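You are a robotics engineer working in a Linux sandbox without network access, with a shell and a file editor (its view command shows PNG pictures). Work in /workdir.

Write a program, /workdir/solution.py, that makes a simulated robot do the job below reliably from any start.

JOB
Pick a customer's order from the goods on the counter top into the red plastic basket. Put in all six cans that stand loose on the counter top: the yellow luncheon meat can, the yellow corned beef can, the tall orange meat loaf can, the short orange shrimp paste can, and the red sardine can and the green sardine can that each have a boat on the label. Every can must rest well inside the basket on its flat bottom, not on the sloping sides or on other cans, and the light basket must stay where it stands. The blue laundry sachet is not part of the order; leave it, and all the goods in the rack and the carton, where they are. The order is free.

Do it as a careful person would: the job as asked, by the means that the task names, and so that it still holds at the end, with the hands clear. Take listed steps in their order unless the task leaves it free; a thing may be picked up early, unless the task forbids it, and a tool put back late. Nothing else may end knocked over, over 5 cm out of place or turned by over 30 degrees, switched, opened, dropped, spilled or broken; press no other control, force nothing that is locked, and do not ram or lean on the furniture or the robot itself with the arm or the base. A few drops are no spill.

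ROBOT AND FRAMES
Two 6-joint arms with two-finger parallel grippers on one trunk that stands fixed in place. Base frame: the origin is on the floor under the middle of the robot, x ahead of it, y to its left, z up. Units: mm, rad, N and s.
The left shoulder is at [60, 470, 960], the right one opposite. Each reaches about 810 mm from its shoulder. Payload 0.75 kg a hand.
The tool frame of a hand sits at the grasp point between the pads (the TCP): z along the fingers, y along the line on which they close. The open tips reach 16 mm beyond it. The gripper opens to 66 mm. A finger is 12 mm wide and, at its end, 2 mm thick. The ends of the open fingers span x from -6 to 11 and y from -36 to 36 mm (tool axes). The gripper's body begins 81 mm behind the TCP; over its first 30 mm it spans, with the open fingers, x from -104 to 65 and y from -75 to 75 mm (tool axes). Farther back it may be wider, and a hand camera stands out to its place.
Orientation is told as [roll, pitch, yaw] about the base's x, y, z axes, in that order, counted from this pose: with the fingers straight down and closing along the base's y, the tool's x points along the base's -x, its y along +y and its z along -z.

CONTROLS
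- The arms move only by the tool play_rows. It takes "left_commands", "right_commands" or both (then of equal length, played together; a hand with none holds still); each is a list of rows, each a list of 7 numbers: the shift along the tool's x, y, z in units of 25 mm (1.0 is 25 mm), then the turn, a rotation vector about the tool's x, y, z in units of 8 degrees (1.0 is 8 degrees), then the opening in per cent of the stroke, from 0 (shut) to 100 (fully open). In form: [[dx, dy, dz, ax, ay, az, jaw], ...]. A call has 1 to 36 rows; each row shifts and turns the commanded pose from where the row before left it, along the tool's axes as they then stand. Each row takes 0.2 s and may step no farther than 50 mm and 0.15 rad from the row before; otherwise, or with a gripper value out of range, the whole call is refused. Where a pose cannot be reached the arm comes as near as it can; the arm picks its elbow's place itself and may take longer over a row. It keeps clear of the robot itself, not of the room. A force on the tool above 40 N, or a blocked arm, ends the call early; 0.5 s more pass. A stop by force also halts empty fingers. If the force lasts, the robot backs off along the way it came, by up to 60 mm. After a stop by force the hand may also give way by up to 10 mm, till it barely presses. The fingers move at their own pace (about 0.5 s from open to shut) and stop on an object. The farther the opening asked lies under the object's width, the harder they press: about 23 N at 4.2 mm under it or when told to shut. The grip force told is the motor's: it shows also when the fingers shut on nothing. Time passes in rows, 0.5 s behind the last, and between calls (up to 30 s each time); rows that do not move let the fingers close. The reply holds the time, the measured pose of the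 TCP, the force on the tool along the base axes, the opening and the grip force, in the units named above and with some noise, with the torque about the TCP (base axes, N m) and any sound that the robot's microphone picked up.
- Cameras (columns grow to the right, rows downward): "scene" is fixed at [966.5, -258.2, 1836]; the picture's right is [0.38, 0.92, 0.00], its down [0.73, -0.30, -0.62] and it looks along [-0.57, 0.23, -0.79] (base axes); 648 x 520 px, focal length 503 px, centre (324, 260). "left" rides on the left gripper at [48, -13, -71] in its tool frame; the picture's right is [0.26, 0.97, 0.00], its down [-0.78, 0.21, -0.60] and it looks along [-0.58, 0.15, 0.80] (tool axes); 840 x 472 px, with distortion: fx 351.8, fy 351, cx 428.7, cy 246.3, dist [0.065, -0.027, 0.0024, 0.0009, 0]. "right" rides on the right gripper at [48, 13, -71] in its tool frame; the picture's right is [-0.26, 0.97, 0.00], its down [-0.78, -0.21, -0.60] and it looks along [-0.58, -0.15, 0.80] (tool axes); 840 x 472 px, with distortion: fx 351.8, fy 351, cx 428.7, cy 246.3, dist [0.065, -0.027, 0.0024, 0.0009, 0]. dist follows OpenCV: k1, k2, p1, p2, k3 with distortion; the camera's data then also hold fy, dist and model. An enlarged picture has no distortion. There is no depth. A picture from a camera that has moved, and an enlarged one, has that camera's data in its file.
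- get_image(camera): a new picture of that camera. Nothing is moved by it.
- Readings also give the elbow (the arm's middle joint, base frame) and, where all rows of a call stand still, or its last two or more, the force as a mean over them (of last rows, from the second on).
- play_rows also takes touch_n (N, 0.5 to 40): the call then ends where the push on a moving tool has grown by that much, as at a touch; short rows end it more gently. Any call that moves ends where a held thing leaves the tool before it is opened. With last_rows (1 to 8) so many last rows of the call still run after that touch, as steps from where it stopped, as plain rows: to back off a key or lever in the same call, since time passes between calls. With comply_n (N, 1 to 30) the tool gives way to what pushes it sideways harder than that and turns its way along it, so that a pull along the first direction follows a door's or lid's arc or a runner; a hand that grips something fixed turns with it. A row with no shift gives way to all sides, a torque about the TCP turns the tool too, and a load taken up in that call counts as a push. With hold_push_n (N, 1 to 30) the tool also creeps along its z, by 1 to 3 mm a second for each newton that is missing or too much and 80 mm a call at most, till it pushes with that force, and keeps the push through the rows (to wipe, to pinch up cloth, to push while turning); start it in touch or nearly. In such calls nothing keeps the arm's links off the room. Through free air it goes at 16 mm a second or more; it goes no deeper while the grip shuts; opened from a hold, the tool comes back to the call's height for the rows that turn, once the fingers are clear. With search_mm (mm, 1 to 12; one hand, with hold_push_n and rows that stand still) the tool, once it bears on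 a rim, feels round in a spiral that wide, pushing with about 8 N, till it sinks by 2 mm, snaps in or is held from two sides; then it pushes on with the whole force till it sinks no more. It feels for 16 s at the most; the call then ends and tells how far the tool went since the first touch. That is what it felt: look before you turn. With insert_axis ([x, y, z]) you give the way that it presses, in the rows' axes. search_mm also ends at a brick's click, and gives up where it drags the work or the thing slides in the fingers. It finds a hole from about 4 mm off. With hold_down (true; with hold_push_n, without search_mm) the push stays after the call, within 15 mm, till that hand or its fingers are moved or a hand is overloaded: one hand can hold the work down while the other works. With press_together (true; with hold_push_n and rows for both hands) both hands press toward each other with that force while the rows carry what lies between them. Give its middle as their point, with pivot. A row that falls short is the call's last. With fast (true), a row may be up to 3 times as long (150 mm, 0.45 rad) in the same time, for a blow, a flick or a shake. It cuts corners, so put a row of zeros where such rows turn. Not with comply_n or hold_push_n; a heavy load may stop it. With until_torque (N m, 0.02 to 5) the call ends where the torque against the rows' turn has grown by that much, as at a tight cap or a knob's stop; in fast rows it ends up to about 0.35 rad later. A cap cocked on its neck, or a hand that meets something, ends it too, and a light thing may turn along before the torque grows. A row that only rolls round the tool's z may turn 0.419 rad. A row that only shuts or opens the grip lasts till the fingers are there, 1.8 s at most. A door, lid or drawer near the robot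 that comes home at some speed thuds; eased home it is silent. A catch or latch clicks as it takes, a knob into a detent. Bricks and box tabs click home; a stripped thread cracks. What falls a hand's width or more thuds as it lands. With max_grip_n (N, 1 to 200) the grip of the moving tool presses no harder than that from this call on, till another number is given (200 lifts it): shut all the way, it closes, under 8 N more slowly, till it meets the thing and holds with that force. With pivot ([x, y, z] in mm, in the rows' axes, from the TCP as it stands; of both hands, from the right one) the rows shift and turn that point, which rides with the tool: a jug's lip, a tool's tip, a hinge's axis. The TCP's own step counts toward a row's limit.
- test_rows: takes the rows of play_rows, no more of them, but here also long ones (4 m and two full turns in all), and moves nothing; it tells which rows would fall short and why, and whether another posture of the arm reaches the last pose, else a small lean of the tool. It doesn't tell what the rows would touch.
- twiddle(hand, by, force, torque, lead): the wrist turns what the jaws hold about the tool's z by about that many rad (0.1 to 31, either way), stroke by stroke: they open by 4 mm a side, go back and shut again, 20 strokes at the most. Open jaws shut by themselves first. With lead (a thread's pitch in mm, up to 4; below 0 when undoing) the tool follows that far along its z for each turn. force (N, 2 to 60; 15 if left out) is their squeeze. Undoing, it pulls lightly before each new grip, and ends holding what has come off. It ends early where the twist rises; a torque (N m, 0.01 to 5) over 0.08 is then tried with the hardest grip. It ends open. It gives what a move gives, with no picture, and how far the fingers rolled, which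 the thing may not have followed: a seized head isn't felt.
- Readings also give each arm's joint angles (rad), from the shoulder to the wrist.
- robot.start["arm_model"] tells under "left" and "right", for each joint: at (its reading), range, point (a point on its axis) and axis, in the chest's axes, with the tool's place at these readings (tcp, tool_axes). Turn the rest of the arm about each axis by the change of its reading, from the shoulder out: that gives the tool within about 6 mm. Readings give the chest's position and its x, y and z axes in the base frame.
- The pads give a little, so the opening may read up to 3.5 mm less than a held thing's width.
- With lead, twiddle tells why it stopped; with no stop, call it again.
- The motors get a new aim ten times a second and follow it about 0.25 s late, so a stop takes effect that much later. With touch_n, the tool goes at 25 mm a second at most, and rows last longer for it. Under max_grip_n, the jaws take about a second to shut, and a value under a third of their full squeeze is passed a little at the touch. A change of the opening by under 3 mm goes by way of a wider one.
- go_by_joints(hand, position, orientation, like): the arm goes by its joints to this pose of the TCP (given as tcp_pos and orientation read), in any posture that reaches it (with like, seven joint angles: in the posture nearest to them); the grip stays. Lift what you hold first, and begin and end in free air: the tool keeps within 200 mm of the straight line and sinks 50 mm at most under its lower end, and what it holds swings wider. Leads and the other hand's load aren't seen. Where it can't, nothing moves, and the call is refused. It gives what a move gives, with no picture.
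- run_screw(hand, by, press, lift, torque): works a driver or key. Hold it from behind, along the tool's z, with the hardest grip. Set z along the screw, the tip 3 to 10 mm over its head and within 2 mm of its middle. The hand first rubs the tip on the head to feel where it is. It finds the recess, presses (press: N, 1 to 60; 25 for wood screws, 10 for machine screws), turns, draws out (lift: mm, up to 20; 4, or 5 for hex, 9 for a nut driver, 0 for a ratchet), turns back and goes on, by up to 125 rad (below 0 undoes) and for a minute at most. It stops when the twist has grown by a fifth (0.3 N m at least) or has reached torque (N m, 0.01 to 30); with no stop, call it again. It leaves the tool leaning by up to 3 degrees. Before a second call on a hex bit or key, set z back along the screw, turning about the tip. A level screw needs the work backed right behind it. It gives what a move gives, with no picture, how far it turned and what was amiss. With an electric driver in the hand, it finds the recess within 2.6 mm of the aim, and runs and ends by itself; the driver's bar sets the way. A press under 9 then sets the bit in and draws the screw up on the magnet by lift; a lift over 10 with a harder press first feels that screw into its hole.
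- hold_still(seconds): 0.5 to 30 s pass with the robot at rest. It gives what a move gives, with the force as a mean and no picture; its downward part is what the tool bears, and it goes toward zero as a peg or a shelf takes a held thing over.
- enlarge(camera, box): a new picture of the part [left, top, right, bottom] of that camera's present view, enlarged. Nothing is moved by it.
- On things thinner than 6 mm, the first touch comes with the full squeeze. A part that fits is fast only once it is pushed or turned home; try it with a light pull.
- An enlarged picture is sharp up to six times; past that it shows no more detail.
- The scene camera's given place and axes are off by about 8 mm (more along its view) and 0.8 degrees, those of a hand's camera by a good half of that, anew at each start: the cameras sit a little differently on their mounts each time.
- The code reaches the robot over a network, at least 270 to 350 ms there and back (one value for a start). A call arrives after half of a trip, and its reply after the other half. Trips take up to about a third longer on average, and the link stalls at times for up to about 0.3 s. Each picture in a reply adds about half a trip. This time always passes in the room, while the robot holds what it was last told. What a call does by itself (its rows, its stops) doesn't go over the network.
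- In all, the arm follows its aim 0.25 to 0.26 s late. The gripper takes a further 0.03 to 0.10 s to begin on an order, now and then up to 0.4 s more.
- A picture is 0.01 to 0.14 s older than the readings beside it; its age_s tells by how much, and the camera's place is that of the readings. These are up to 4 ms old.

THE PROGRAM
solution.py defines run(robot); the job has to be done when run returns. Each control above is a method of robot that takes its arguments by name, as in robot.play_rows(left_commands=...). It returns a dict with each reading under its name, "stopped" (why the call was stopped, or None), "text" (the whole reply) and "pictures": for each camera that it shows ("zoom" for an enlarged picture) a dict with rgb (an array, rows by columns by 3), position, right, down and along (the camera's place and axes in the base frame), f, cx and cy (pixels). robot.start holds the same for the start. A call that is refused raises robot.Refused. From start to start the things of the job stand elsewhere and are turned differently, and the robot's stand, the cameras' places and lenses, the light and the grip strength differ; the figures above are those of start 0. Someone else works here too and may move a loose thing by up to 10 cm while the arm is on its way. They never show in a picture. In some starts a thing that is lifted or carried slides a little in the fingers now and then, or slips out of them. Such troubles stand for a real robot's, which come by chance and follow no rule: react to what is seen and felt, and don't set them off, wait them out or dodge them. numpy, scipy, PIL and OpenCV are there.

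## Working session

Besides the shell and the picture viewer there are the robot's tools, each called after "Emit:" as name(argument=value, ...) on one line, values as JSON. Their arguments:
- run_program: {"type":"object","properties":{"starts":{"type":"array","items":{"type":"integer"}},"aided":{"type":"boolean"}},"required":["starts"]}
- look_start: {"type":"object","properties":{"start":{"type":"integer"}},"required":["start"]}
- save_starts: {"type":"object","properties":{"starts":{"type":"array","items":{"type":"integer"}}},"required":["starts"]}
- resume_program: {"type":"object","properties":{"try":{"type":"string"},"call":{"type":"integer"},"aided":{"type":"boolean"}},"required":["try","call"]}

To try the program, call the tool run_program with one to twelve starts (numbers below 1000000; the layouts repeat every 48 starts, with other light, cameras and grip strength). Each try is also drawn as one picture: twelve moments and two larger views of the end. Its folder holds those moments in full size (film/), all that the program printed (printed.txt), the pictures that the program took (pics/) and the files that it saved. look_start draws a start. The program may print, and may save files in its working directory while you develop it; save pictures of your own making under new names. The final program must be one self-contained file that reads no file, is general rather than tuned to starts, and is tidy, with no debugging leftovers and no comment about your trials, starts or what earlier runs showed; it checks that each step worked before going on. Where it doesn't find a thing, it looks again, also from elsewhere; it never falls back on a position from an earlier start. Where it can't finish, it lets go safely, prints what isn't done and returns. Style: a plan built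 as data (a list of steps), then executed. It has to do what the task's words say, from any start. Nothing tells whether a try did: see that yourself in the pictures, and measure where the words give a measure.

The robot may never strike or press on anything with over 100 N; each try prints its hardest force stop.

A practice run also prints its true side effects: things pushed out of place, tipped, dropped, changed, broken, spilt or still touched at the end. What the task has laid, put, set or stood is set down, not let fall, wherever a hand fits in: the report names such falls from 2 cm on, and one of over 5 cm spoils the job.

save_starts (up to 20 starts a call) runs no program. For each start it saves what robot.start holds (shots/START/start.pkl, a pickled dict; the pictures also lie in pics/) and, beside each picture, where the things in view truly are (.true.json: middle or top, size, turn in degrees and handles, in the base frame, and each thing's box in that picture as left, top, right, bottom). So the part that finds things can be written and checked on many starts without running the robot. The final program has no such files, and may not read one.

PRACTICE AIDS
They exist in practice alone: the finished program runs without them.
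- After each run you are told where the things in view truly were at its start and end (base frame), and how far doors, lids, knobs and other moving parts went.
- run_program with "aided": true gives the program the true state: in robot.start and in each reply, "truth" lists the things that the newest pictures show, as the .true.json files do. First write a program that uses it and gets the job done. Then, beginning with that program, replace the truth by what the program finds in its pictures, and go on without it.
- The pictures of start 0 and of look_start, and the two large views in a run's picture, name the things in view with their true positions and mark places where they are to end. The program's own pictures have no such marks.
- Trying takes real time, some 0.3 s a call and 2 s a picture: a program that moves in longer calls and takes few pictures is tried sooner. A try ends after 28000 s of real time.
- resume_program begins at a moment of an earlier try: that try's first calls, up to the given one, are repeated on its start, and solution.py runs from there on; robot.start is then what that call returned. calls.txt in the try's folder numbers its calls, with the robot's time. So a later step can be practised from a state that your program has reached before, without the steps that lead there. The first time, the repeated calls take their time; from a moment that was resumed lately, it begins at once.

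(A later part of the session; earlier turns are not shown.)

```bash
cd /workdir; cat src/p3c_eyes.py src/p5_job.py
```

```text
class Eyes:
    """Takes the pictures, and keeps what is known of how the cameras truly sit."""

    def __init__(self, robot, rng):
        self.robot, self.rng = robot, rng
        self.shift = np.zeros(3)                                # of the scene camera
        self.drift = {hand: np.zeros(3) for hand in HANDS}      # from surveyed places to an arm's readings
        self.alarms = []                                        # places that a thing seemed to have left
        self.mounts = {}
        for hand in HANDS:
            view = View(robot.start["pictures"][hand])
            tcp, axes = read_pose(robot.start, hand)
            view.carry(axes.T, -tcp @ axes)
            shift, _ = best_fit(3, partial(finger_score, view), np.zeros(3), (6, 6, 6), 3.5, rng)
            self.mounts[hand] = view.position + shift, view.axes

    def scene_view(self, sharp=True):
        """The scene camera's view; a sharp one is put together from its enlarged quarters."""
        picture = self.robot.get_image(camera="scene")["pictures"]["scene"]
        if sharp:
            whole = np.float32(picture["rgb"])
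            high, wide = whole.shape[0] // 2, whole.shape[1] // 2
            rgb = np.zeros((4 * high, 4 * wide, 3), np.float32)
            for top, left in product((high, 0), (wide, 0)):
                picture = self.robot.enlarge(camera="scene", box=[left, top, left + wide, top + high])["pictures"]["zoom"]
                part = np.float32(picture["rgb"])
                gain = np.median((whole[top:top + high, left:left + wide] + 1) / (part[::2, ::2] + 1))
                rgb[2 * top:2 * (top + high), 2 * left:2 * (left + wide)] = part * gain
            picture = {**picture, "rgb": rgb}
        view = View(picture)
        view.position += self.shift
        return view

    def hand_view(self, arm):
        """A hand camera's view, placed by the arm's readings, with the fingers blanked out."""
        view = View(self.robot.get_image(camera=arm.hand)["pictures"][arm.hand])
        view.position, view.axes = self.mounts[arm.hand]
        for finger in finger_edges(arm.read("grip_width"), 62):
            view.ignore(finger.reshape(-1, 3))
        view.carry(arm.axes, arm.tcp)
        return view

    def level_view(self, arm):
        """A hand's view from high up, levelled by the room's edges, and the turn that this took."""
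        view, wrist = self.hand_view(arm), arm.tcp - HAND * arm.axes[:, 2]
        turn = view.levelling()
        view.carry(turn, wrist - turn @ wrist - self.drift[arm.hand])
        return view, turn

    def calibrate(self, arm, basket):
        """From a look at the basket, learns how far a hand is from where its readings put it."""
        view, turn = self.level_view(arm)
        pose = find_basket(view, 6, self.rng)
        if pose is None:
            raise NotThere(f"the {arm.hand} hand does not see the basket")
        arm.offsets += np.linalg.solve(wrist_axes(arm.hand, arm.tcp, arm.axes).T, Rotation.from_matrix(turn).as_rotvec())
        self.drift[arm.hand] += at_height(pose[:2] - basket[:2], 0)
        view.position -= np.r_[pose[:2] - basket[:2], pose[3]]
        return view

    def follow_basket(self, view, scene, slack):
        """The scene with the basket, and what it holds, where a view shows it to be more than `slack` off."""
        pose = find_basket(view, 0.5, self.rng)
        if pose is None:
            return scene
        turn = wrap(2 * (pose[2] - scene.basket[2])) / 2
        if length(pose[:2] - scene.basket[:2]) + 20 * abs(turn) < slack:
            return scene
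        cans = [replace(can, xy=pose[:2] + turned(can.xy - scene.basket[:2], turn)) if can.in_basket else can
                for can in scene.cans]
        return replace(scene, basket=pose[:3], cans=cans)

    def check_unmoved(self, scene, sharp=False):
        """Raises where a thing seems to have left its place, unless it has twice been found there again."""
        view = self.scene_view(sharp)
        gone = [(f"{can.kind} can", can.xy) for can in scene.cans if not can.in_basket and shows(view, can, "bare") > 0.75]
        if self.follow_basket(view, scene, 5 if sharp else 14) is not scene:
            gone.append(("basket", scene.basket[:2]))
        for name, xy in gone:
            if sum(length(xy - old) < 12 for old in self.alarms) < 2:
                self.alarms.append(xy)
                raise Trouble(f"the {name} seems to have been moved")

    def locate(self, arm, can, lid, axis, doubt, least=0.36):
        """The lid and the axis of a can before an open hand. A can found to lie the other way is marked so."""
        view, sway = self.hand_view(arm), (0.03, 0.03, 0.001) if can.upright else (0.07, 0.07, 0.02 + abs(can.slope) / 20)
        finds = [pinpoint(view, can, lid, axis, (doubt, doubt, 4), sway, self.rng)]
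        if finds[0][2] < 0.55:
            finds.append(pinpoint(view, can, lid, axis, (14, 14, 6), sway, self.rng))
        lid, axis, clearness = max(finds, key=lambda found: found[2])
        if clearness < least:
            raise NotThere(f"the {arm.hand} hand does not see the {can.kind} can")
        if not can.upright and not can.ends_known:
            right = ends_are_right(view, lid, axis, can.height)
            can.ends_known = right is not None
            if can.ends_known and not right:
                can.swap_ends()
                raise Trouble(f"the {can.kind} can lies the other way round")
        return lid, axis

    def follow_load(self, arm, can):
        """Brings the held can's pose in the fingers up to date, where it is clearly seen to have slid or turned."""
        view, axis = self.hand_view(arm), arm.axes @ arm.load_axis
        held = arm.place + can.height * axis
        lid, seen, clearness = pinpoint(view, can, held, axis, (2.5, 2.5, 9), 0.04 - 0.03 * abs(axis), self.rng)
        slide = (lid - can.height * seen - arm.place)[2]
        if clearness > CLEAR and abs(slide) > 3.5:
            arm.bear(arm.place + slide * UP, axis if axis[2] > 0.7 else seen)
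        elif clearness < 0.5:
            turns = rotation(np.linspace(-0.5, 0.5, 5)[:, None] * arm.axes[:, 1])
            finds = [pinpoint(view, can, arm.tcp + turn @ (held - arm.tcp), turn @ axis, (5, 5, 18),
                              0.08 - 0.05 * abs(axis), self.rng) for turn in turns]
            lid, seen, clearness = max(finds, key=lambda found: found[2])
            if clearness > CLEAR:
                arm.bear(lid - can.height * seen, seen)


# ---------------------------------------------------------------- the job

LOOKOUTS = grid((380, 600), (50, 300, -200, 550, -450))
MOST_STEPS = 32


class Picker:
    def __init__(self, robot):
        self.rng = np.random.default_rng(0)
        self.arms = {hand: Arm(robot, hand) for hand in HANDS}
        self.eyes = Eyes(robot, self.rng)
        self.scene = None
        self.phantoms = []          # cans that the scene camera seemed to show and a hand did not find
        self.lost = 0               # how many cans a whole look round did not find

    def look_at(self, xy, hand=None, z=LOOK_Z):
        """A hand's view of a place from high up; the hand is parked again."""
        arm = self.arms[hand or min(HANDS, key=lambda hand: length(xy - SHOULDER[hand][:2]))]
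        try:
            arm.overlook(at_height(xy, RIM_Z), z)
            if self.scene and length(xy - self.scene.basket[:2]) < 1:
                return self.eyes.calibrate(arm, self.scene.basket)
            return self.eyes.level_view(arm)[0]
        finally:
            arm.park()

    def look_at_basket(self, hand):
        """A hand's view of the basket, from higher up if need be."""
        with suppress(Trouble):
            return self.look_at(self.scene.basket[:2], hand)
        return self.look_at(self.scene.basket[:2], hand, LOOK_Z + 60)

    def find_fixtures(self):
        """Finds the basket, the carton and the sachet, and matches both hands to the scene camera."""
        self.scene, view = None, self.eyes.scene_view()
        pose = find_basket(view, 12, self.rng)
        if pose is not None:
            self.eyes.shift[2] -= pose[3]
            view.position[2] -= pose[3]
        for xy in LOOKOUTS:
            if pose is None:
                pose = find_basket(self.look_at(xy), 5, self.rng)
        if pose is None:
            raise Trouble("the basket was not found")
        self.scene = Scene(pose[:3], [])
        views = [view] + [self.look_at_basket(hand) for hand in HANDS]
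        self.eyes.check_unmoved(self.scene, sharp=True)
        common = np.mean(list(self.eyes.drift.values()), 0)
        for place in (self.eyes.shift, *(view.position for view in views)):
            place += common
        self.eyes.drift = {hand: drift - common for hand, drift in self.eyes.drift.items()}
        self.scene = Scene(pose[:3] + common, [], find_carton(views, self.rng), find_sachet(view))

    def search(self, view, sightings, phantoms=()):
        """Adds what a view shows, outside the carton, of the cans that have not been seen for sure."""
        if self.scene.carton is not None:
            view.ignore(at_height(self.scene.carton + grid((-1, 1), (-1, 1)) * CARTON_HALF, CARTON_Z))
            view.ignore(flap_corners(self.scene.carton, self.scene.flap)[0], ("flap", 1))
        for finder in (packed_cans, known_cans, standing_cans, lying_cans, leaning_cans):
            sure = choose(sightings, SEEN if finder is leaning_cans else SURE)
            kinds = set(lacking(old.can for old in sure))
            for new in finder(view, self.scene, kinds, self.rng) if kinds else ():
                if not any(new.clashes(old) for old in sure) and all(length(new.can.lid - can.lid) > 20 for can in phantoms):
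                    new.score += 0.08 * len({id(old.view) for old in sightings if old.bears_out(new)})
                    sightings.append(new)

    def leads(self, sightings):
        """Places worth a closer look, the likeliest first.

        The whole counter is looked over when a can goes missing, and again when all others are packed.
        """
        sure, seen = choose(sightings, SURE), choose(sightings, SEEN)
        kinds = lacking(old.can for old in sure)
        cans = [can for can in self.scene.cans + self.phantoms if can.kind in kinds
                and all(length(can.xy - old.can.xy) > CAN_R for old in sure)]
        cans += [new.can for new in choose(sightings, GLIMPSED)[len(sure):]]
        places = [self.scene.basket[:2] if can.in_basket else can.xy for can in cans]
        given_up = 0 if all(old.can.packed for old in seen) else self.lost
        return places + [self.scene.basket[:2], *LOOKOUTS] * (len(seen) + given_up < len(ORDER))

    def survey(self):
        """Brings the scene up to date. Where the scene camera leaves doubt, the hands look too."""
        view, sightings, visited = self.eyes.scene_view(), [], []
        before, self.scene = self.scene, self.eyes.follow_basket(view, self.scene, 5)
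        views = [view]
        for hand in HANDS if self.scene is not before or self.scene.flap != LAID else ():
            with suppress(Trouble):
                views.append(self.look_at_basket(hand))
        if self.scene.flap != LAID:
            self.scene = replace(self.scene, flap=find_flap(views, self.scene.carton))
        self.search(view, sightings, self.phantoms)
        while len(visited) < 16:
            places = [xy for xy in self.leads(sightings) if all(length(xy - old) > 45 for old in visited)]
            if not places:
                break
            visited.append(places[0])
            with suppress(Trouble):
                self.search(self.look_at(places[0]), sightings)
        cans = [new.can for new in choose(sightings, SEEN)]
        self.scene, self.lost = replace(self.scene, cans=cans), len(lacking(cans))
        if self.scene.bounds is None:
            self.scene.bounds = known_counter(self.scene)

    def approach(self, arm, move):
        """Sets the open fingers round a can, guided by the hand's camera.

        Returns the can's foot and axis, and how far it seemed to shift sideways as the hand took up its pose.
        """
        can, drift = self.scene.nearest(move.can), self.eyes.drift[arm.hand]
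        arm.overlook(can.middle + drift + UP * (can.top - can.middle[2]) / 2, PARK_Z - 15)
        lid, axis = can.lid + drift, can.axis
        with suppress(NotThere):        # from here the basket or a flap may hide it
            lid, axis = self.eyes.locate(arm, can, lid, axis, 11, least=0.5)
        first = lid
        self.eyes.check_unmoved(self.scene)

        def pose(standoff):
            angles = move.pick + (0 if can.upright else wrap(np.arctan2(axis[1], axis[0]) - move.can.lying), 0, 0)
            fingers = tool_axes(*angles)[:, 2]
            back = -fingers if move.slanting else unit(2 * UP - fingers)
            return lid - move.depth * axis + (move.shy + standoff) * back, angles

        entry, angles = pose(90 if move.slanting else 70)
        arm.go(at_height(entry[:2], max(entry[2], arm.clear_z(angles))), angles, speed=120)
        if entry[2] < arm.aim[2] - 3:
            arm.go(entry, speed=80)
        standoffs, stage = (56, 27, 0) if move.slanting else (45, 0), 0
        for attempt in range(10):
            standoff = standoffs[stage]
            with suppress(Stopped):
                arm.creep(*pose(standoff))
            lid, axis = self.eyes.locate(arm, can, lid, axis, 4 if attempt else 7)
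            miss = pose(standoff)[0] - arm.place
            aside, ease = abs(dot(miss, arm.axes[:, 1])), 0.25 * attempt
            if standoff and aside < 2.5 + ease and length(miss) < 9:
                stage += 1
            elif not standoff and aside < 3.5 + ease / 2 and length(miss) < 5.5 + ease:
                return lid - can.height * axis, axis, dot(lid - first, sideways(arm.hand, lid))
            elif aside > 9 or length(miss) > 15:
                stage = 0
        raise Trouble(f"the fingers could not be set round the {can.kind} can")

    def take(self, arm, move, foot, axis):
        arm.grip(0)
        if not arm.holds() or arm.read("grip_width") < 2 * CAN_R - 4:
            arm.grip(STROKE)
            raise Trouble(f"the fingers missed the {move.can.kind} can")
        arm.bear(foot, axis)
        if not move.drawn:
            arm.rise(arm.clear_z(arm.wish))
            self.eyes.follow_load(arm, move.can)

    def target(self, move, foot, shift):
        """The goal of a can's foot in the arm's readings. A hand that keeps its tilt keeps most of its error."""
        if move.drawn:
            return foot + move.goal.foot - move.can.foot
        kept = 0 if move.slanting or abs(shift) > 14 else 0.75 * shift
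        return move.goal.foot + self.eyes.drift[move.hand] + kept * sideways(move.hand, move.goal.xy)

    def carry(self, arm, move, foot):
        """Takes the held can over the place for its foot, with its axis as it is to be there."""
        if move.drawn:
            arm.creep(at_height(foot[:2], arm.aim[2]), speed=30)
            return
        axes = tool_axes(*move.place)
        angles = tool_angles(turning(axes @ arm.load_axis, move.goal.axis) @ axes)
        z = max(arm.clear_z(arm.wish), arm.clear_z(angles))
        arm.rise(z)
        arm.go(at_height(foot[:2], z), angles, speed=110)
        self.eyes.follow_load(arm, move.can)

    def lower(self, arm, move, foot):
        """Sets the held can down and opens; returns the can as it then stands."""
        goal = move.goal
        if not move.drawn:
            if not all(arm.sink(foot + height * UP) for height in ((96, 66, 16) if goal.in_basket else (16,))):
                raise Trouble(f"the {goal.kind} can landed on something")
            self.eyes.follow_load(arm, goal)
            if dot(arm.axes @ arm.load_axis, goal.axis) < 0.96:
                raise Trouble(f"the {goal.kind} can has turned in the fingers")
        if not arm.sink(foot - (2 if move.drawn else 6) * UP, speed=25):
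            raise Trouble(f"the {goal.kind} can did not come down")
        standing = replace(goal, xy=goal.xy + (arm.place - foot)[:2])
        arm.grip(RELEASE if goal.in_basket else STROKE)
        return standing

    def withdraw(self, arm, slanting):
        """Takes the empty hand back the way it came, and parks it."""
        if slanting:
            with suppress(Stopped):
                arm.go(arm.aim - 80 * arm.axes[:, 2], speed=60)
        persist(arm.rise, arm.clear_z(arm.wish) + 10)
        arm.opening = STROKE
        arm.park()

    def put_back(self, arm, move, foot):
        """Sets down a can that cannot go to its goal: where it came from, on a free spot, or right below."""
        rest = self.scene.swapping(move.can)
        scene = self.eyes.follow_basket(self.eyes.scene_view(sharp=False), rest, 14)
        spots = sorted(open_spots(scene, 8), key=lambda xy: length(xy - move.can.xy))
        goals = [replace(move.can, xy=xy, in_basket=False) for xy in spots[:2]]
        if scene is rest or depth_inside(scene.basket, RIM_AXES, move.can.xy) < -2 * CAN_R:
            goals.insert(0, move.can)
        for goal in (goal for goal in goals if arm.holds() and not move.drawn):
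            back, place = replace(move, goal=goal, place=move.pick), foot + goal.foot - move.can.foot
            with suppress(Trouble):
                self.carry(arm, back, place)
                return self.lower(arm, back, place)
        with suppress(Trouble):
            if arm.holds():
                arm.sink(at_height(arm.aim[:2], foot[2]), speed=25)
        return None

    def carry_out(self, move):
        """Does one move of the plan and notes where its can then is; tells whether it went as planned."""
        arm, can, foot, done = self.arms[move.hand], self.scene.nearest(move.can), None, False
        try:
            foot, axis, shift = self.approach(arm, move)
            self.take(arm, move, foot, axis)
            target = self.target(move, foot, shift)
            self.carry(arm, move, target)
            self.eyes.check_unmoved(self.scene.swapping(can))
            can, done = self.lower(arm, move, target), True
        except Trouble as trouble:
            print(f"Trouble: {trouble}.")
            if isinstance(trouble, NotThere):
                self.phantoms.append(can)
            if arm.opening or arm.holds():
                where, angles = (move.can, move.pick) if arm.opening else (move.goal, move.place)
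                self.scene.snags += ((arm.hand, (where.lid - move.depth * where.axis)[:2], tool_axes(*angles)),)
            if arm.holds():
                can = self.put_back(arm, move, foot) or can
            if not arm.opening:
                can = replace(can, xy=arm.place[:2], in_basket=False)
                arm.grip(STROKE)
        self.scene = self.scene.swapping(move.can, can)
        self.withdraw(arm, move.slanting and arm.tcp[2] < arm.clear_z(arm.wish) - 10)
        return done

    def turn_flap(self, step):
        """Does one fold of the plan. The flap counts as raised till a survey shows its angle."""
        arm, way = self.arms[step.hand], step.way + self.eyes.drift[step.hand]
        entry, done = way[0] - 90 * tool_axes(*step.angles)[:, 2], False
        self.scene = replace(self.scene, flap=RAISED, lifted=True)
        try:
            arm.go(at_height(entry[:2], max(entry[2], arm.clear_z(step.angles))), step.angles, speed=120)
            arm.grip(0)
            for place in (entry, *way):
                arm.creep(place, speed=60)
            done = True
        except Trouble as trouble:
            print(f"Trouble: {trouble}.")
            self.scene.snags += ((arm.hand, step.way[0, :2], tool_axes(*step.angles)),)
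        self.withdraw(arm, arm.opening == 0)
        return done

    def work(self):
        for arm in self.arms.values():
            arm.park()
        persist(self.find_fixtures)
        self.survey()
        plan, foreseen = [], None
        for steps_left in range(MOST_STEPS, 0, -1):
            if steps_left < 3:
                plan, foreseen = fold(self.scene, LAID), self.scene
            elif not plan or not self.scene.matches(foreseen):
                plan, foreseen = make_plan(self.scene, self.rng), self.scene
            if not plan:
                break
            step = plan.pop(0)
            if self.carry_out(step) if isinstance(step, Move) else self.turn_flap(step):
                foreseen = step.outcome(foreseen)
            else:
                plan = []
            self.survey()

    def report(self):
        cans = self.scene.cans if self.scene else []
        for kind in lacking(cans):
            print(f"Not done: the {kind} can was not found.")
        for can in (can for can in cans if not can.packed):
            print(f"Not done: the {can.kind} can could not be stood in the basket.")
        if self.scene and self.scene.flap != LAID:
            print("Not done: the carton's flap could not be laid back.")


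def run(robot):
    picker = Picker(robot)
    try:
        picker.work()
    except (Trouble, robot.Refused) as trouble:
        print(f"Given up: {trouble}.")
    picker.report()
```

```bash
cd /workdir; cat src/p4_arm.py; cat t/ed.py; cat vis.py lib.py; nproc; free -g
```

```text
# ---------------------------------------------------------------- moving

def read_pose(reading, hand):
    turn = Rotation.from_euler("xyz", reading[f"{hand}_orientation"]).as_matrix()
    return np.array(reading[f"{hand}_tcp_pos"], float), turn @ tool_axes(0, 0)


class Arm:
    """Steers a point that rides with the tool: the TCP, or the foot of a held can.

    `pose` is the TCP and the tool angles last aimed at; `wish` holds those angles as they were
    asked for, before any leaning out for reach.
    """

    def __init__(self, robot, hand):
        self.robot, self.hand, self.reading = robot, hand, robot.start
        self.offsets = np.zeros(3)      # how far the wrist joints truly stand from their readings
        self.point, self.load_axis = np.zeros(3), np.zeros(3)
        self.opening = STROKE
        self.start_afresh()

    def read(self, name):
        return np.array(self.reading[f"{self.hand}_{name}"], float)

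    @property
    def tcp(self):
        return flexed(self.hand, *read_pose(self.reading, self.hand), self.offsets)[0]

    @property
    def axes(self):
        return flexed(self.hand, *read_pose(self.reading, self.hand), self.offsets)[1]

    @property
    def place(self):
        """Where the steered point is, by the readings."""
        return self.tcp + self.axes @ self.point

    @property
    def aim(self):
        """Where the steered point is meant to be."""
        return self.pose[0] + tool_axes(*self.pose[1]) @ self.point

    @property
    def span(self):
        return length(posture(self.hand, *read_pose(self.reading, self.hand))[1])

    def holds(self):
        return self.opening == 0 and 2 * CAN_R - 8 < self.read("grip_width") < 2 * CAN_R + 4

    def bear(self, foot, axis):
        """From now on steers the foot of a can, which the fingers keep midway between them."""
        self.point, self.load_axis = (foot - self.tcp) @ self.axes * (1, 0, 1), unit(axis @ self.axes * (1, 0, 1))

    def clear_z(self, angles):
        """The height of the steered point at which the hand and its load pass over everything."""
        axes = tool_axes(*angles)
        lowest = ((hand_points(STROKE, 9.0) - self.point) @ axes[2]).min() - 10
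        return HOVER_Z + max(-lowest, CAN_R * length((axes @ self.load_axis)[:2]))

    def unwound(self, angles, place):
        ahead = bearing(self.hand, place)
        return np.r_[ahead + wrap(angles[0] - ahead), angles[1:]]

    def start_afresh(self):
        """Sets the command to the pose that is read, so that later rows start from a known one."""
        self.command, self.wish = read_pose(self.reading, self.hand), self.unwound(tool_angles(self.axes), self.tcp)
        self.pose, self.bends, self.lag = (self.tcp, self.wish), self.hinges(*self.command)[0], np.zeros(2)
        with suppress(self.robot.Refused):
            self.reading = self.robot.go_by_joints(
                hand=self.hand, position=self.command[0].tolist(), orientation=self.read("orientation").tolist(),
                like=self.read("joint angles").tolist())

    def hinges(self, tcp, axes):
        """The angles of shoulder and elbow in a pose, the elbow's place and the axis of both."""
        elbow, wrist, side = posture(self.hand, tcp, axes)
        upper, fore = (np.arctan2(dot(np.cross(UP, link), side), link[2]) for link in (elbow, wrist - elbow))
        return np.array([upper, (fore - upper) % (2 * np.pi)]), SHOULDER[self.hand] + elbow, side

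    def leaning_out(self, place, angles):
        """The pose that has the point at a place, leaning out no more than the reach needs."""
        yaw, tilt, roll = angles
        tilts = tilt + np.radians(np.arange(0, 25, 0.25)) * np.sign(np.cos(yaw - bearing(self.hand, place)) + tilt)
        axes = tool_axes(yaw, tilts, roll)
        tcps = place - axes @ self.point
        wrists = posture(self.hand, tcps, axes)[1]
        best = np.maximum(length(wrists), REACH).argmin()
        excess = max(length(wrists[best]) - REACH - 4, 0)
        return tcps[best] - excess * unit(wrists[best]), np.array([yaw, tilts[best], roll])

    def path(self, place, angles, speed):
        """Poses on the way to a place, one for each row. A long way is an arc round the shoulder."""
        shoulder, start = SHOULDER[self.hand][:2], self.aim
        polar = [(length(end[:2] - shoulder), bearing(self.hand, end), end[2]) for end in (start, place)]
        far = length(np.subtract(*polar) * (1, max(polar)[0], 1))
        share = np.linspace(0, 1, int(max(far / (0.2 * speed), length(angles - self.wish) / 0.09)) + 2)[1:, None]
        share -= 0.5 * np.sin(2 * np.pi * share) / (2 * np.pi)
        out, way, z = (polar[0] + share * np.subtract(polar[1], polar[0])).T
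        places = at_height(shoulder + out[:, None] * heading(way), z) if far > 130 else start + share * (place - start)
        return [self.leaning_out(*pose) for pose in zip(places, self.wish + share * (angles - self.wish))]

    def leading(self, tcp, angles):
        """The command for a pose. Shoulder and elbow trail theirs, by more when they lift."""
        tcp, axes = flexed(self.hand, tcp, tool_axes(*angles), -self.offsets)
        bends, elbow, side = self.hinges(tcp, axes)
        reach = length(tcp[:2] - SHOULDER[self.hand][:2]) / 1000
        least = np.array([0.003, 0.0]) + self.holds() * reach * np.array([0.012, 0.006])
        most = least + (0.007 + 0.06 * reach, 0.014)
        self.bends, self.lag = bends, np.clip(self.lag - 10 * (bends - self.bends), least, most)
        for centre, lag in ((elbow, self.lag[1]), (SHOULDER[self.hand], self.lag[0])):
            lift = rotation(-lag * side)
            tcp, axes = centre + lift @ (tcp - centre), lift @ axes
        return tcp, axes

    def rows_to(self, pose):
        (tcp, axes), self.command, self.pose = self.command, self.leading(*pose), pose
        shift, turn = self.command[0] - tcp, Rotation.from_matrix(axes.T @ self.command[1]).as_rotvec()
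        parts = int(max(length(shift) / 48, length(turn) / 0.145)) + 1
        return [np.r_[(axes @ rotation(turn * k / parts)).T @ shift / parts / 25, turn / parts / np.radians(8),
                      100 * self.opening / STROKE].tolist() for k in range(parts)]

    def play(self, poses):
        """Plays the poses as rows; returns why the arm stopped early, or None."""
        rows = [row for pose in poses for row in self.rows_to(pose)]
        for first in range(0, len(rows), 36):
            try:
                self.reading = self.robot.play_rows(**{f"{self.hand}_commands": rows[first:first + 36]})
                stopped = self.reading["stopped"] or next((key for key in self.reading if "out of reach" in key), None)
            except self.robot.Refused as refusal:
                stopped = str(refusal)
            if stopped:
                self.start_afresh()
                return stopped
        return None

    def grip(self, opening):
        self.opening, self.point, self.load_axis = opening, np.zeros(3), np.zeros(3)
        if self.play([self.pose] * 2):
            self.play([self.pose] * 2)

    def go(self, place, angles=None, speed=150):
        """Moves the steered point. At full stretch friction alone can stop the arm, so there it goes on."""
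        angles = self.wish if angles is None else self.unwound(angles, place)
        holding, nearest, patience = self.holds(), np.inf, 3
        while patience:
            poses, self.wish = self.path(place, angles, speed), angles
            stopped = self.play(poses)
            if holding and not self.holds():
                raise Trouble("the can slipped out of the fingers")
            gap = length(place - self.place) + 100 * length(angles - self.wish)
            if not stopped or gap < 10:
                self.wish = angles
                return
            patience = patience - (gap > nearest - 8) if self.span > REACH - 25 else 0
            nearest, speed = min(nearest, gap), min(speed, 60)
        raise Stopped(f"the {self.hand} arm was stopped: {stopped}")

    def creep(self, place, angles=None, speed=45):
        """A short move near things, aimed off by what the arm missed last time."""
        self.go(place + np.clip(self.aim - self.place, -5, 5), angles, speed)

    def rise(self, z):
        """Straight up, till the readings show that height."""
        for _ in range(3):
            if self.place[2] < z - 6:
                self.go(self.aim + UP * (z - self.place[2]), speed=90)

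    def sink(self, place, speed=45):
        """Down to a place; tells whether it got there. Friction yields to a second push, a solid thing does not."""
        with suppress(Stopped):
            self.creep(place, speed=speed)
            for _ in range(3):
                height = self.place[2]
                if height > place[2] + 16:
                    self.go(self.aim - 12 * UP, speed=25)
                if self.place[2] > height - 4:
                    break
        return self.place[2] < place[2] + 19

    def overlook(self, point, z):
        """Holds the open hand at a height, with a point in the clear part of its camera's picture."""
        yaw, tilts = bearing(self.hand, point), np.arange(-0.3, 0.9, 0.02)
        axes = tool_axes(yaw, tilts)
        camera = axes @ CAMERA
        back = (z + camera[:, 2] - point[2]) * np.tan(tilts + 0.42)
        tcps = at_height(point[:2] - back[:, None] * heading(yaw) - camera[:, :2], z)
        cramped = dot(tcps[:, :2] - SHOULDER[self.hand][:2], heading(yaw)) < 215
        best = (abs(tilts - 0.3) + np.maximum(stretch(self.hand, tcps, axes) - REACH + 25, 0) + 100 * cramped).argmin()
        self.go(tcps[best], np.array([yaw, tilts[best], 0]), speed=220)

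    def park(self):
        """Up and aside, over the robot's own base and out of the scene camera's way."""
        yaw = -1.45 if self.hand == "left" else 1.45
        persist(self.rise, self.clear_z(self.wish) + 25)
        persist(self.go, np.r_[SHOULDER[self.hand][:2] + 215 * heading(yaw), PARK_Z], np.array([yaw, 0.1, 0]), 220)
        self.start_afresh()


def edit(p,*pairs):
    p='/workdir/'+p; s=open(p).read()
    for a,b in pairs:
        assert s.count(a)==1,(p,a,s.count(a))
        s=s.replace(a,b)
    open(p,'w').write(s)
import sys,glob,pickle,json,numpy as np,cv2
sys.path.insert(0,'/workdir')
import main as M, lib, dev
from PIL import Image
from scipy.spatial.transform import Rotation as Rot
np.set_printoptions(suppress=True,precision=1,linewidth=200)
rng=np.random.default_rng(0)
_bal=M.View.balance
def _keep(s,rgb):
    g=_bal(s,rgb); s.rgb=np.float32(rgb*g); return g
M.View.balance=_keep
def canvas(v,k=1): return cv2.resize((255*np.clip(v.rgb,0,1)**0.75).astype(np.uint8),None,fx=k,fy=k,interpolation=cv2.INTER_CUBIC)
def draw(im,v,pts,col,k=1):
    p=v.pixels(np.asarray(pts,float)).ravel(); uv=np.clip(np.c_[p.real,p.imag],-5000,5000); lib.draw(im,uv,col,k,False)
def drawcan(im,v,lid,axis,h,col,k=1):
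    s=M.CanShape(v,np.array(lid,float),np.array(axis,float),h)
    s.along_outline(lambda c:draw(im,v,c,col,k) or 0)
def sheet(ims,cols,out='/workdir/v/a.png',scale=1):
    h=max(i.shape[0] for i in ims); w=max(i.shape[1] for i in ims); rows=-(-len(ims)//cols); S=np.zeros((h*rows,w*cols,3),np.uint8)
    for n,i in enumerate(ims): S[n//cols*h:n//cols*h+i.shape[0],n%cols*w:n%cols*w+i.shape[1]]=i
    Image.fromarray(cv2.resize(S,None,fx=scale,fy=scale,interpolation=cv2.INTER_AREA)).save(out)
def shots(run):
    """log entries with their picture files"""
    L=pickle.load(open(f'/workdir/{run}/log.pkl','rb')); F=[f for f in sorted(glob.glob(f'/workdir/{run}/pics/*.png'),key=lambda f:int(f.split('/')[-1].split('_')[0])) if '/000_' not in f]
    last={}
    for e in L:
        last={**last,**e['reply']}; e['reply']=last
    E=[e for e in L if e['pics']]
    assert len(E)==len(F),(len(E),len(F))
    for e,f in zip(E,F): e['file']=f
    return E
def tool(r,h): return np.array(r[h+'_tcp_pos']),Rot.from_euler('xyz',r[h+'_orientation']).as_matrix()@np.diag([-1.,1,-1])

def stitched(E4):
    P=[lib.load(e['file']) for e in E4]
    return {**P[0],'rgb':np.vstack([np.hstack([p['rgb'] for p in P[:2]]),np.hstack([p['rgb'] for p in P[2:]])])}
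def surveys(run):
    E=[e for e in shots(run) if e['tag']=='survey']
    return [E[i:i+4] for i in range(0,len(E),4)]
def scene_of(e):
    b=e['things']['basket']; b=np.array([*b['centre'][:2],np.radians(b['yaw'])]); out=[]
    for n,t in e['things'].items():
        if n in('basket','carton') or t['centre'][2]<900: continue
        xy=np.array(t['centre'][:2]); c=M.Can(dev.KIND.get(n,n),xy,in_basket=bool(M.depth_inside(b,M.FLOOR_AXES,xy)>0)); c.t=t; out.append(c)
    c=e["things"].get("carton"); return M.Scene(b,out,None if c is None else np.array(c[:2]))
RUNS=[f'runs/015_start{s}' for s in (0,1,4,5,6,8,11,12,13,16,17,19)]
def stitched(E4):
    import os
    P=[lib.load(e['file']) for e in E4]; whole=lib.load(os.path.dirname(E4[0]['file'])+'/000_scene.png')['rgb']; T=[]
    for p,e in zip(P,E4):
        l,t,r,b=e['args']['box']; T.append(p['rgb']*np.median((whole[t:b,l:r]+1.)/(p['rgb'][::2,::2]+1.)))
    return {**P[0],'rgb':np.vstack([np.hstack(T[:2]),np.hstack(T[2:])])}
import os
def mounts(run):
    f=f'/workdir/{run}/mounts.pkl'
    if not os.path.exists(f):
        s=int(run.split('start')[1]); S=pickle.load(open(f'/workdir/shots/{s%48}/start.pkl','rb')); out={}
        for h in M.HANDS:
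            v=M.View(S['pictures'][h]); p,T=tool(S,h); v.position=(v.position-p)@T; v.axes=v.axes@T
            sh,sc=M.best_fit(3,lambda t,b:M.finger_score(v,t,b),np.zeros(3),[6,6,6],3.5,rng); out[h]=(v.position+sh,v.axes,sh,sc)
        pickle.dump(out,open(f,'wb'))
    return pickle.load(open(f,'rb'))
def handview(run,e,twist=np.eye(3),**k):
    h=list(e['pics'])[0]; v=M.View(lib.load(e['file']),**k); p,T=tool(e['reply'],h); T=T@twist; m=mounts(run)[h]
    v.position,v.axes=p+T@m[0],m[1]@T.T
    for f in M.finger_edges(e['reply'][h+'_grip_width'],62): v.ignore(p+f.reshape(-1,3)@T.T)
    return h,v,p,T
def twists(run):
    f=f'/workdir/{run}/twists.pkl'
    if not os.path.exists(f):
        sys.path.insert(0,'/workdir/t'); import reg; out={}
        for e in shots(run):
            if e['tag']=='calibrate':
                h,v,p,T=handview(run,e); w,_,_=reg.manhattan(v); out[h]=M.rotation(np.radians(w)@T)
        pickle.dump(out,open(f,'wb'))
    return pickle.load(open(f,'rb'))
def truecan(e):
    n=e['tag'].split(' ',1)[1]; t=e['things'][n]; c=M.Can(dev.KIND.get(n,n),np.array(t['centre'][:2])); return c,np.array(t['centre'])+M.UP*c.height/2,t
import numpy as np, json, cv2, pickle, glob
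from PIL import Image
from scipy.spatial.transform import Rotation as Rot
R0=np.diag([-1.,1,-1])
def load(path):
    p=json.load(open(path.replace('.png','.json')))
    for k in ('position','right','down','along','dist'):
        if k in p: p[k]=np.array(p[k],float)
    p['rgb']=np.array(Image.open(path).convert('RGB'))
    return p
def camR(p):
    M=np.array([p['right'],p['down'],p['along']]); u,s,v=np.linalg.svd(M); return u@v
def project(p,X,R=None,t=None):
    R=camR(p) if R is None else R; t=p['position'] if t is None else t
    c=(np.asarray(X,float)-t)@R.T
    x=c[...,0]/c[...,2]; y=c[...,1]/c[...,2]
    if 'dist' in p:
        k1,k2,p1,p2,k3=p['dist']; r2=x*x+y*y; g=1+k1*r2+k2*r2*r2+k3*r2**3
        x,y=x*g+2*p1*x*y+p2*(r2+2*x*x), y*g+p1*(r2+2*y*y)+2*p2*x*y
    return np.stack([p['f']*x+p['cx'],p.get('fy',p['f'])*y+p['cy']],-1)
def ell(c,a,b,yaw,z,n=90):
    t=np.linspace(0,2*np.pi,n,endpoint=False); x=a*np.cos(t); y=b*np.sin(t)
    return np.stack([c[0]+x*np.cos(yaw)-y*np.sin(yaw),c[1]+x*np.sin(yaw)+y*np.cos(yaw),np.full(n,z)],-1)
def draw(img,uv,col,s=1,closed=True):
    cv2.polylines(img,[np.round(((uv+0.5)*s-0.5)*16).astype(np.int32)],closed,col,1,cv2.LINE_AA,4)
def truth(s,cam='scene'): return json.load(open(f'/workdir/shots/{s}/pics/000_{cam}.true.json'))['things']
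2
               total        used        free      shared  buff/cache   available
Mem:               3           0           3           0           0           3
Swap:              0           0           0
```

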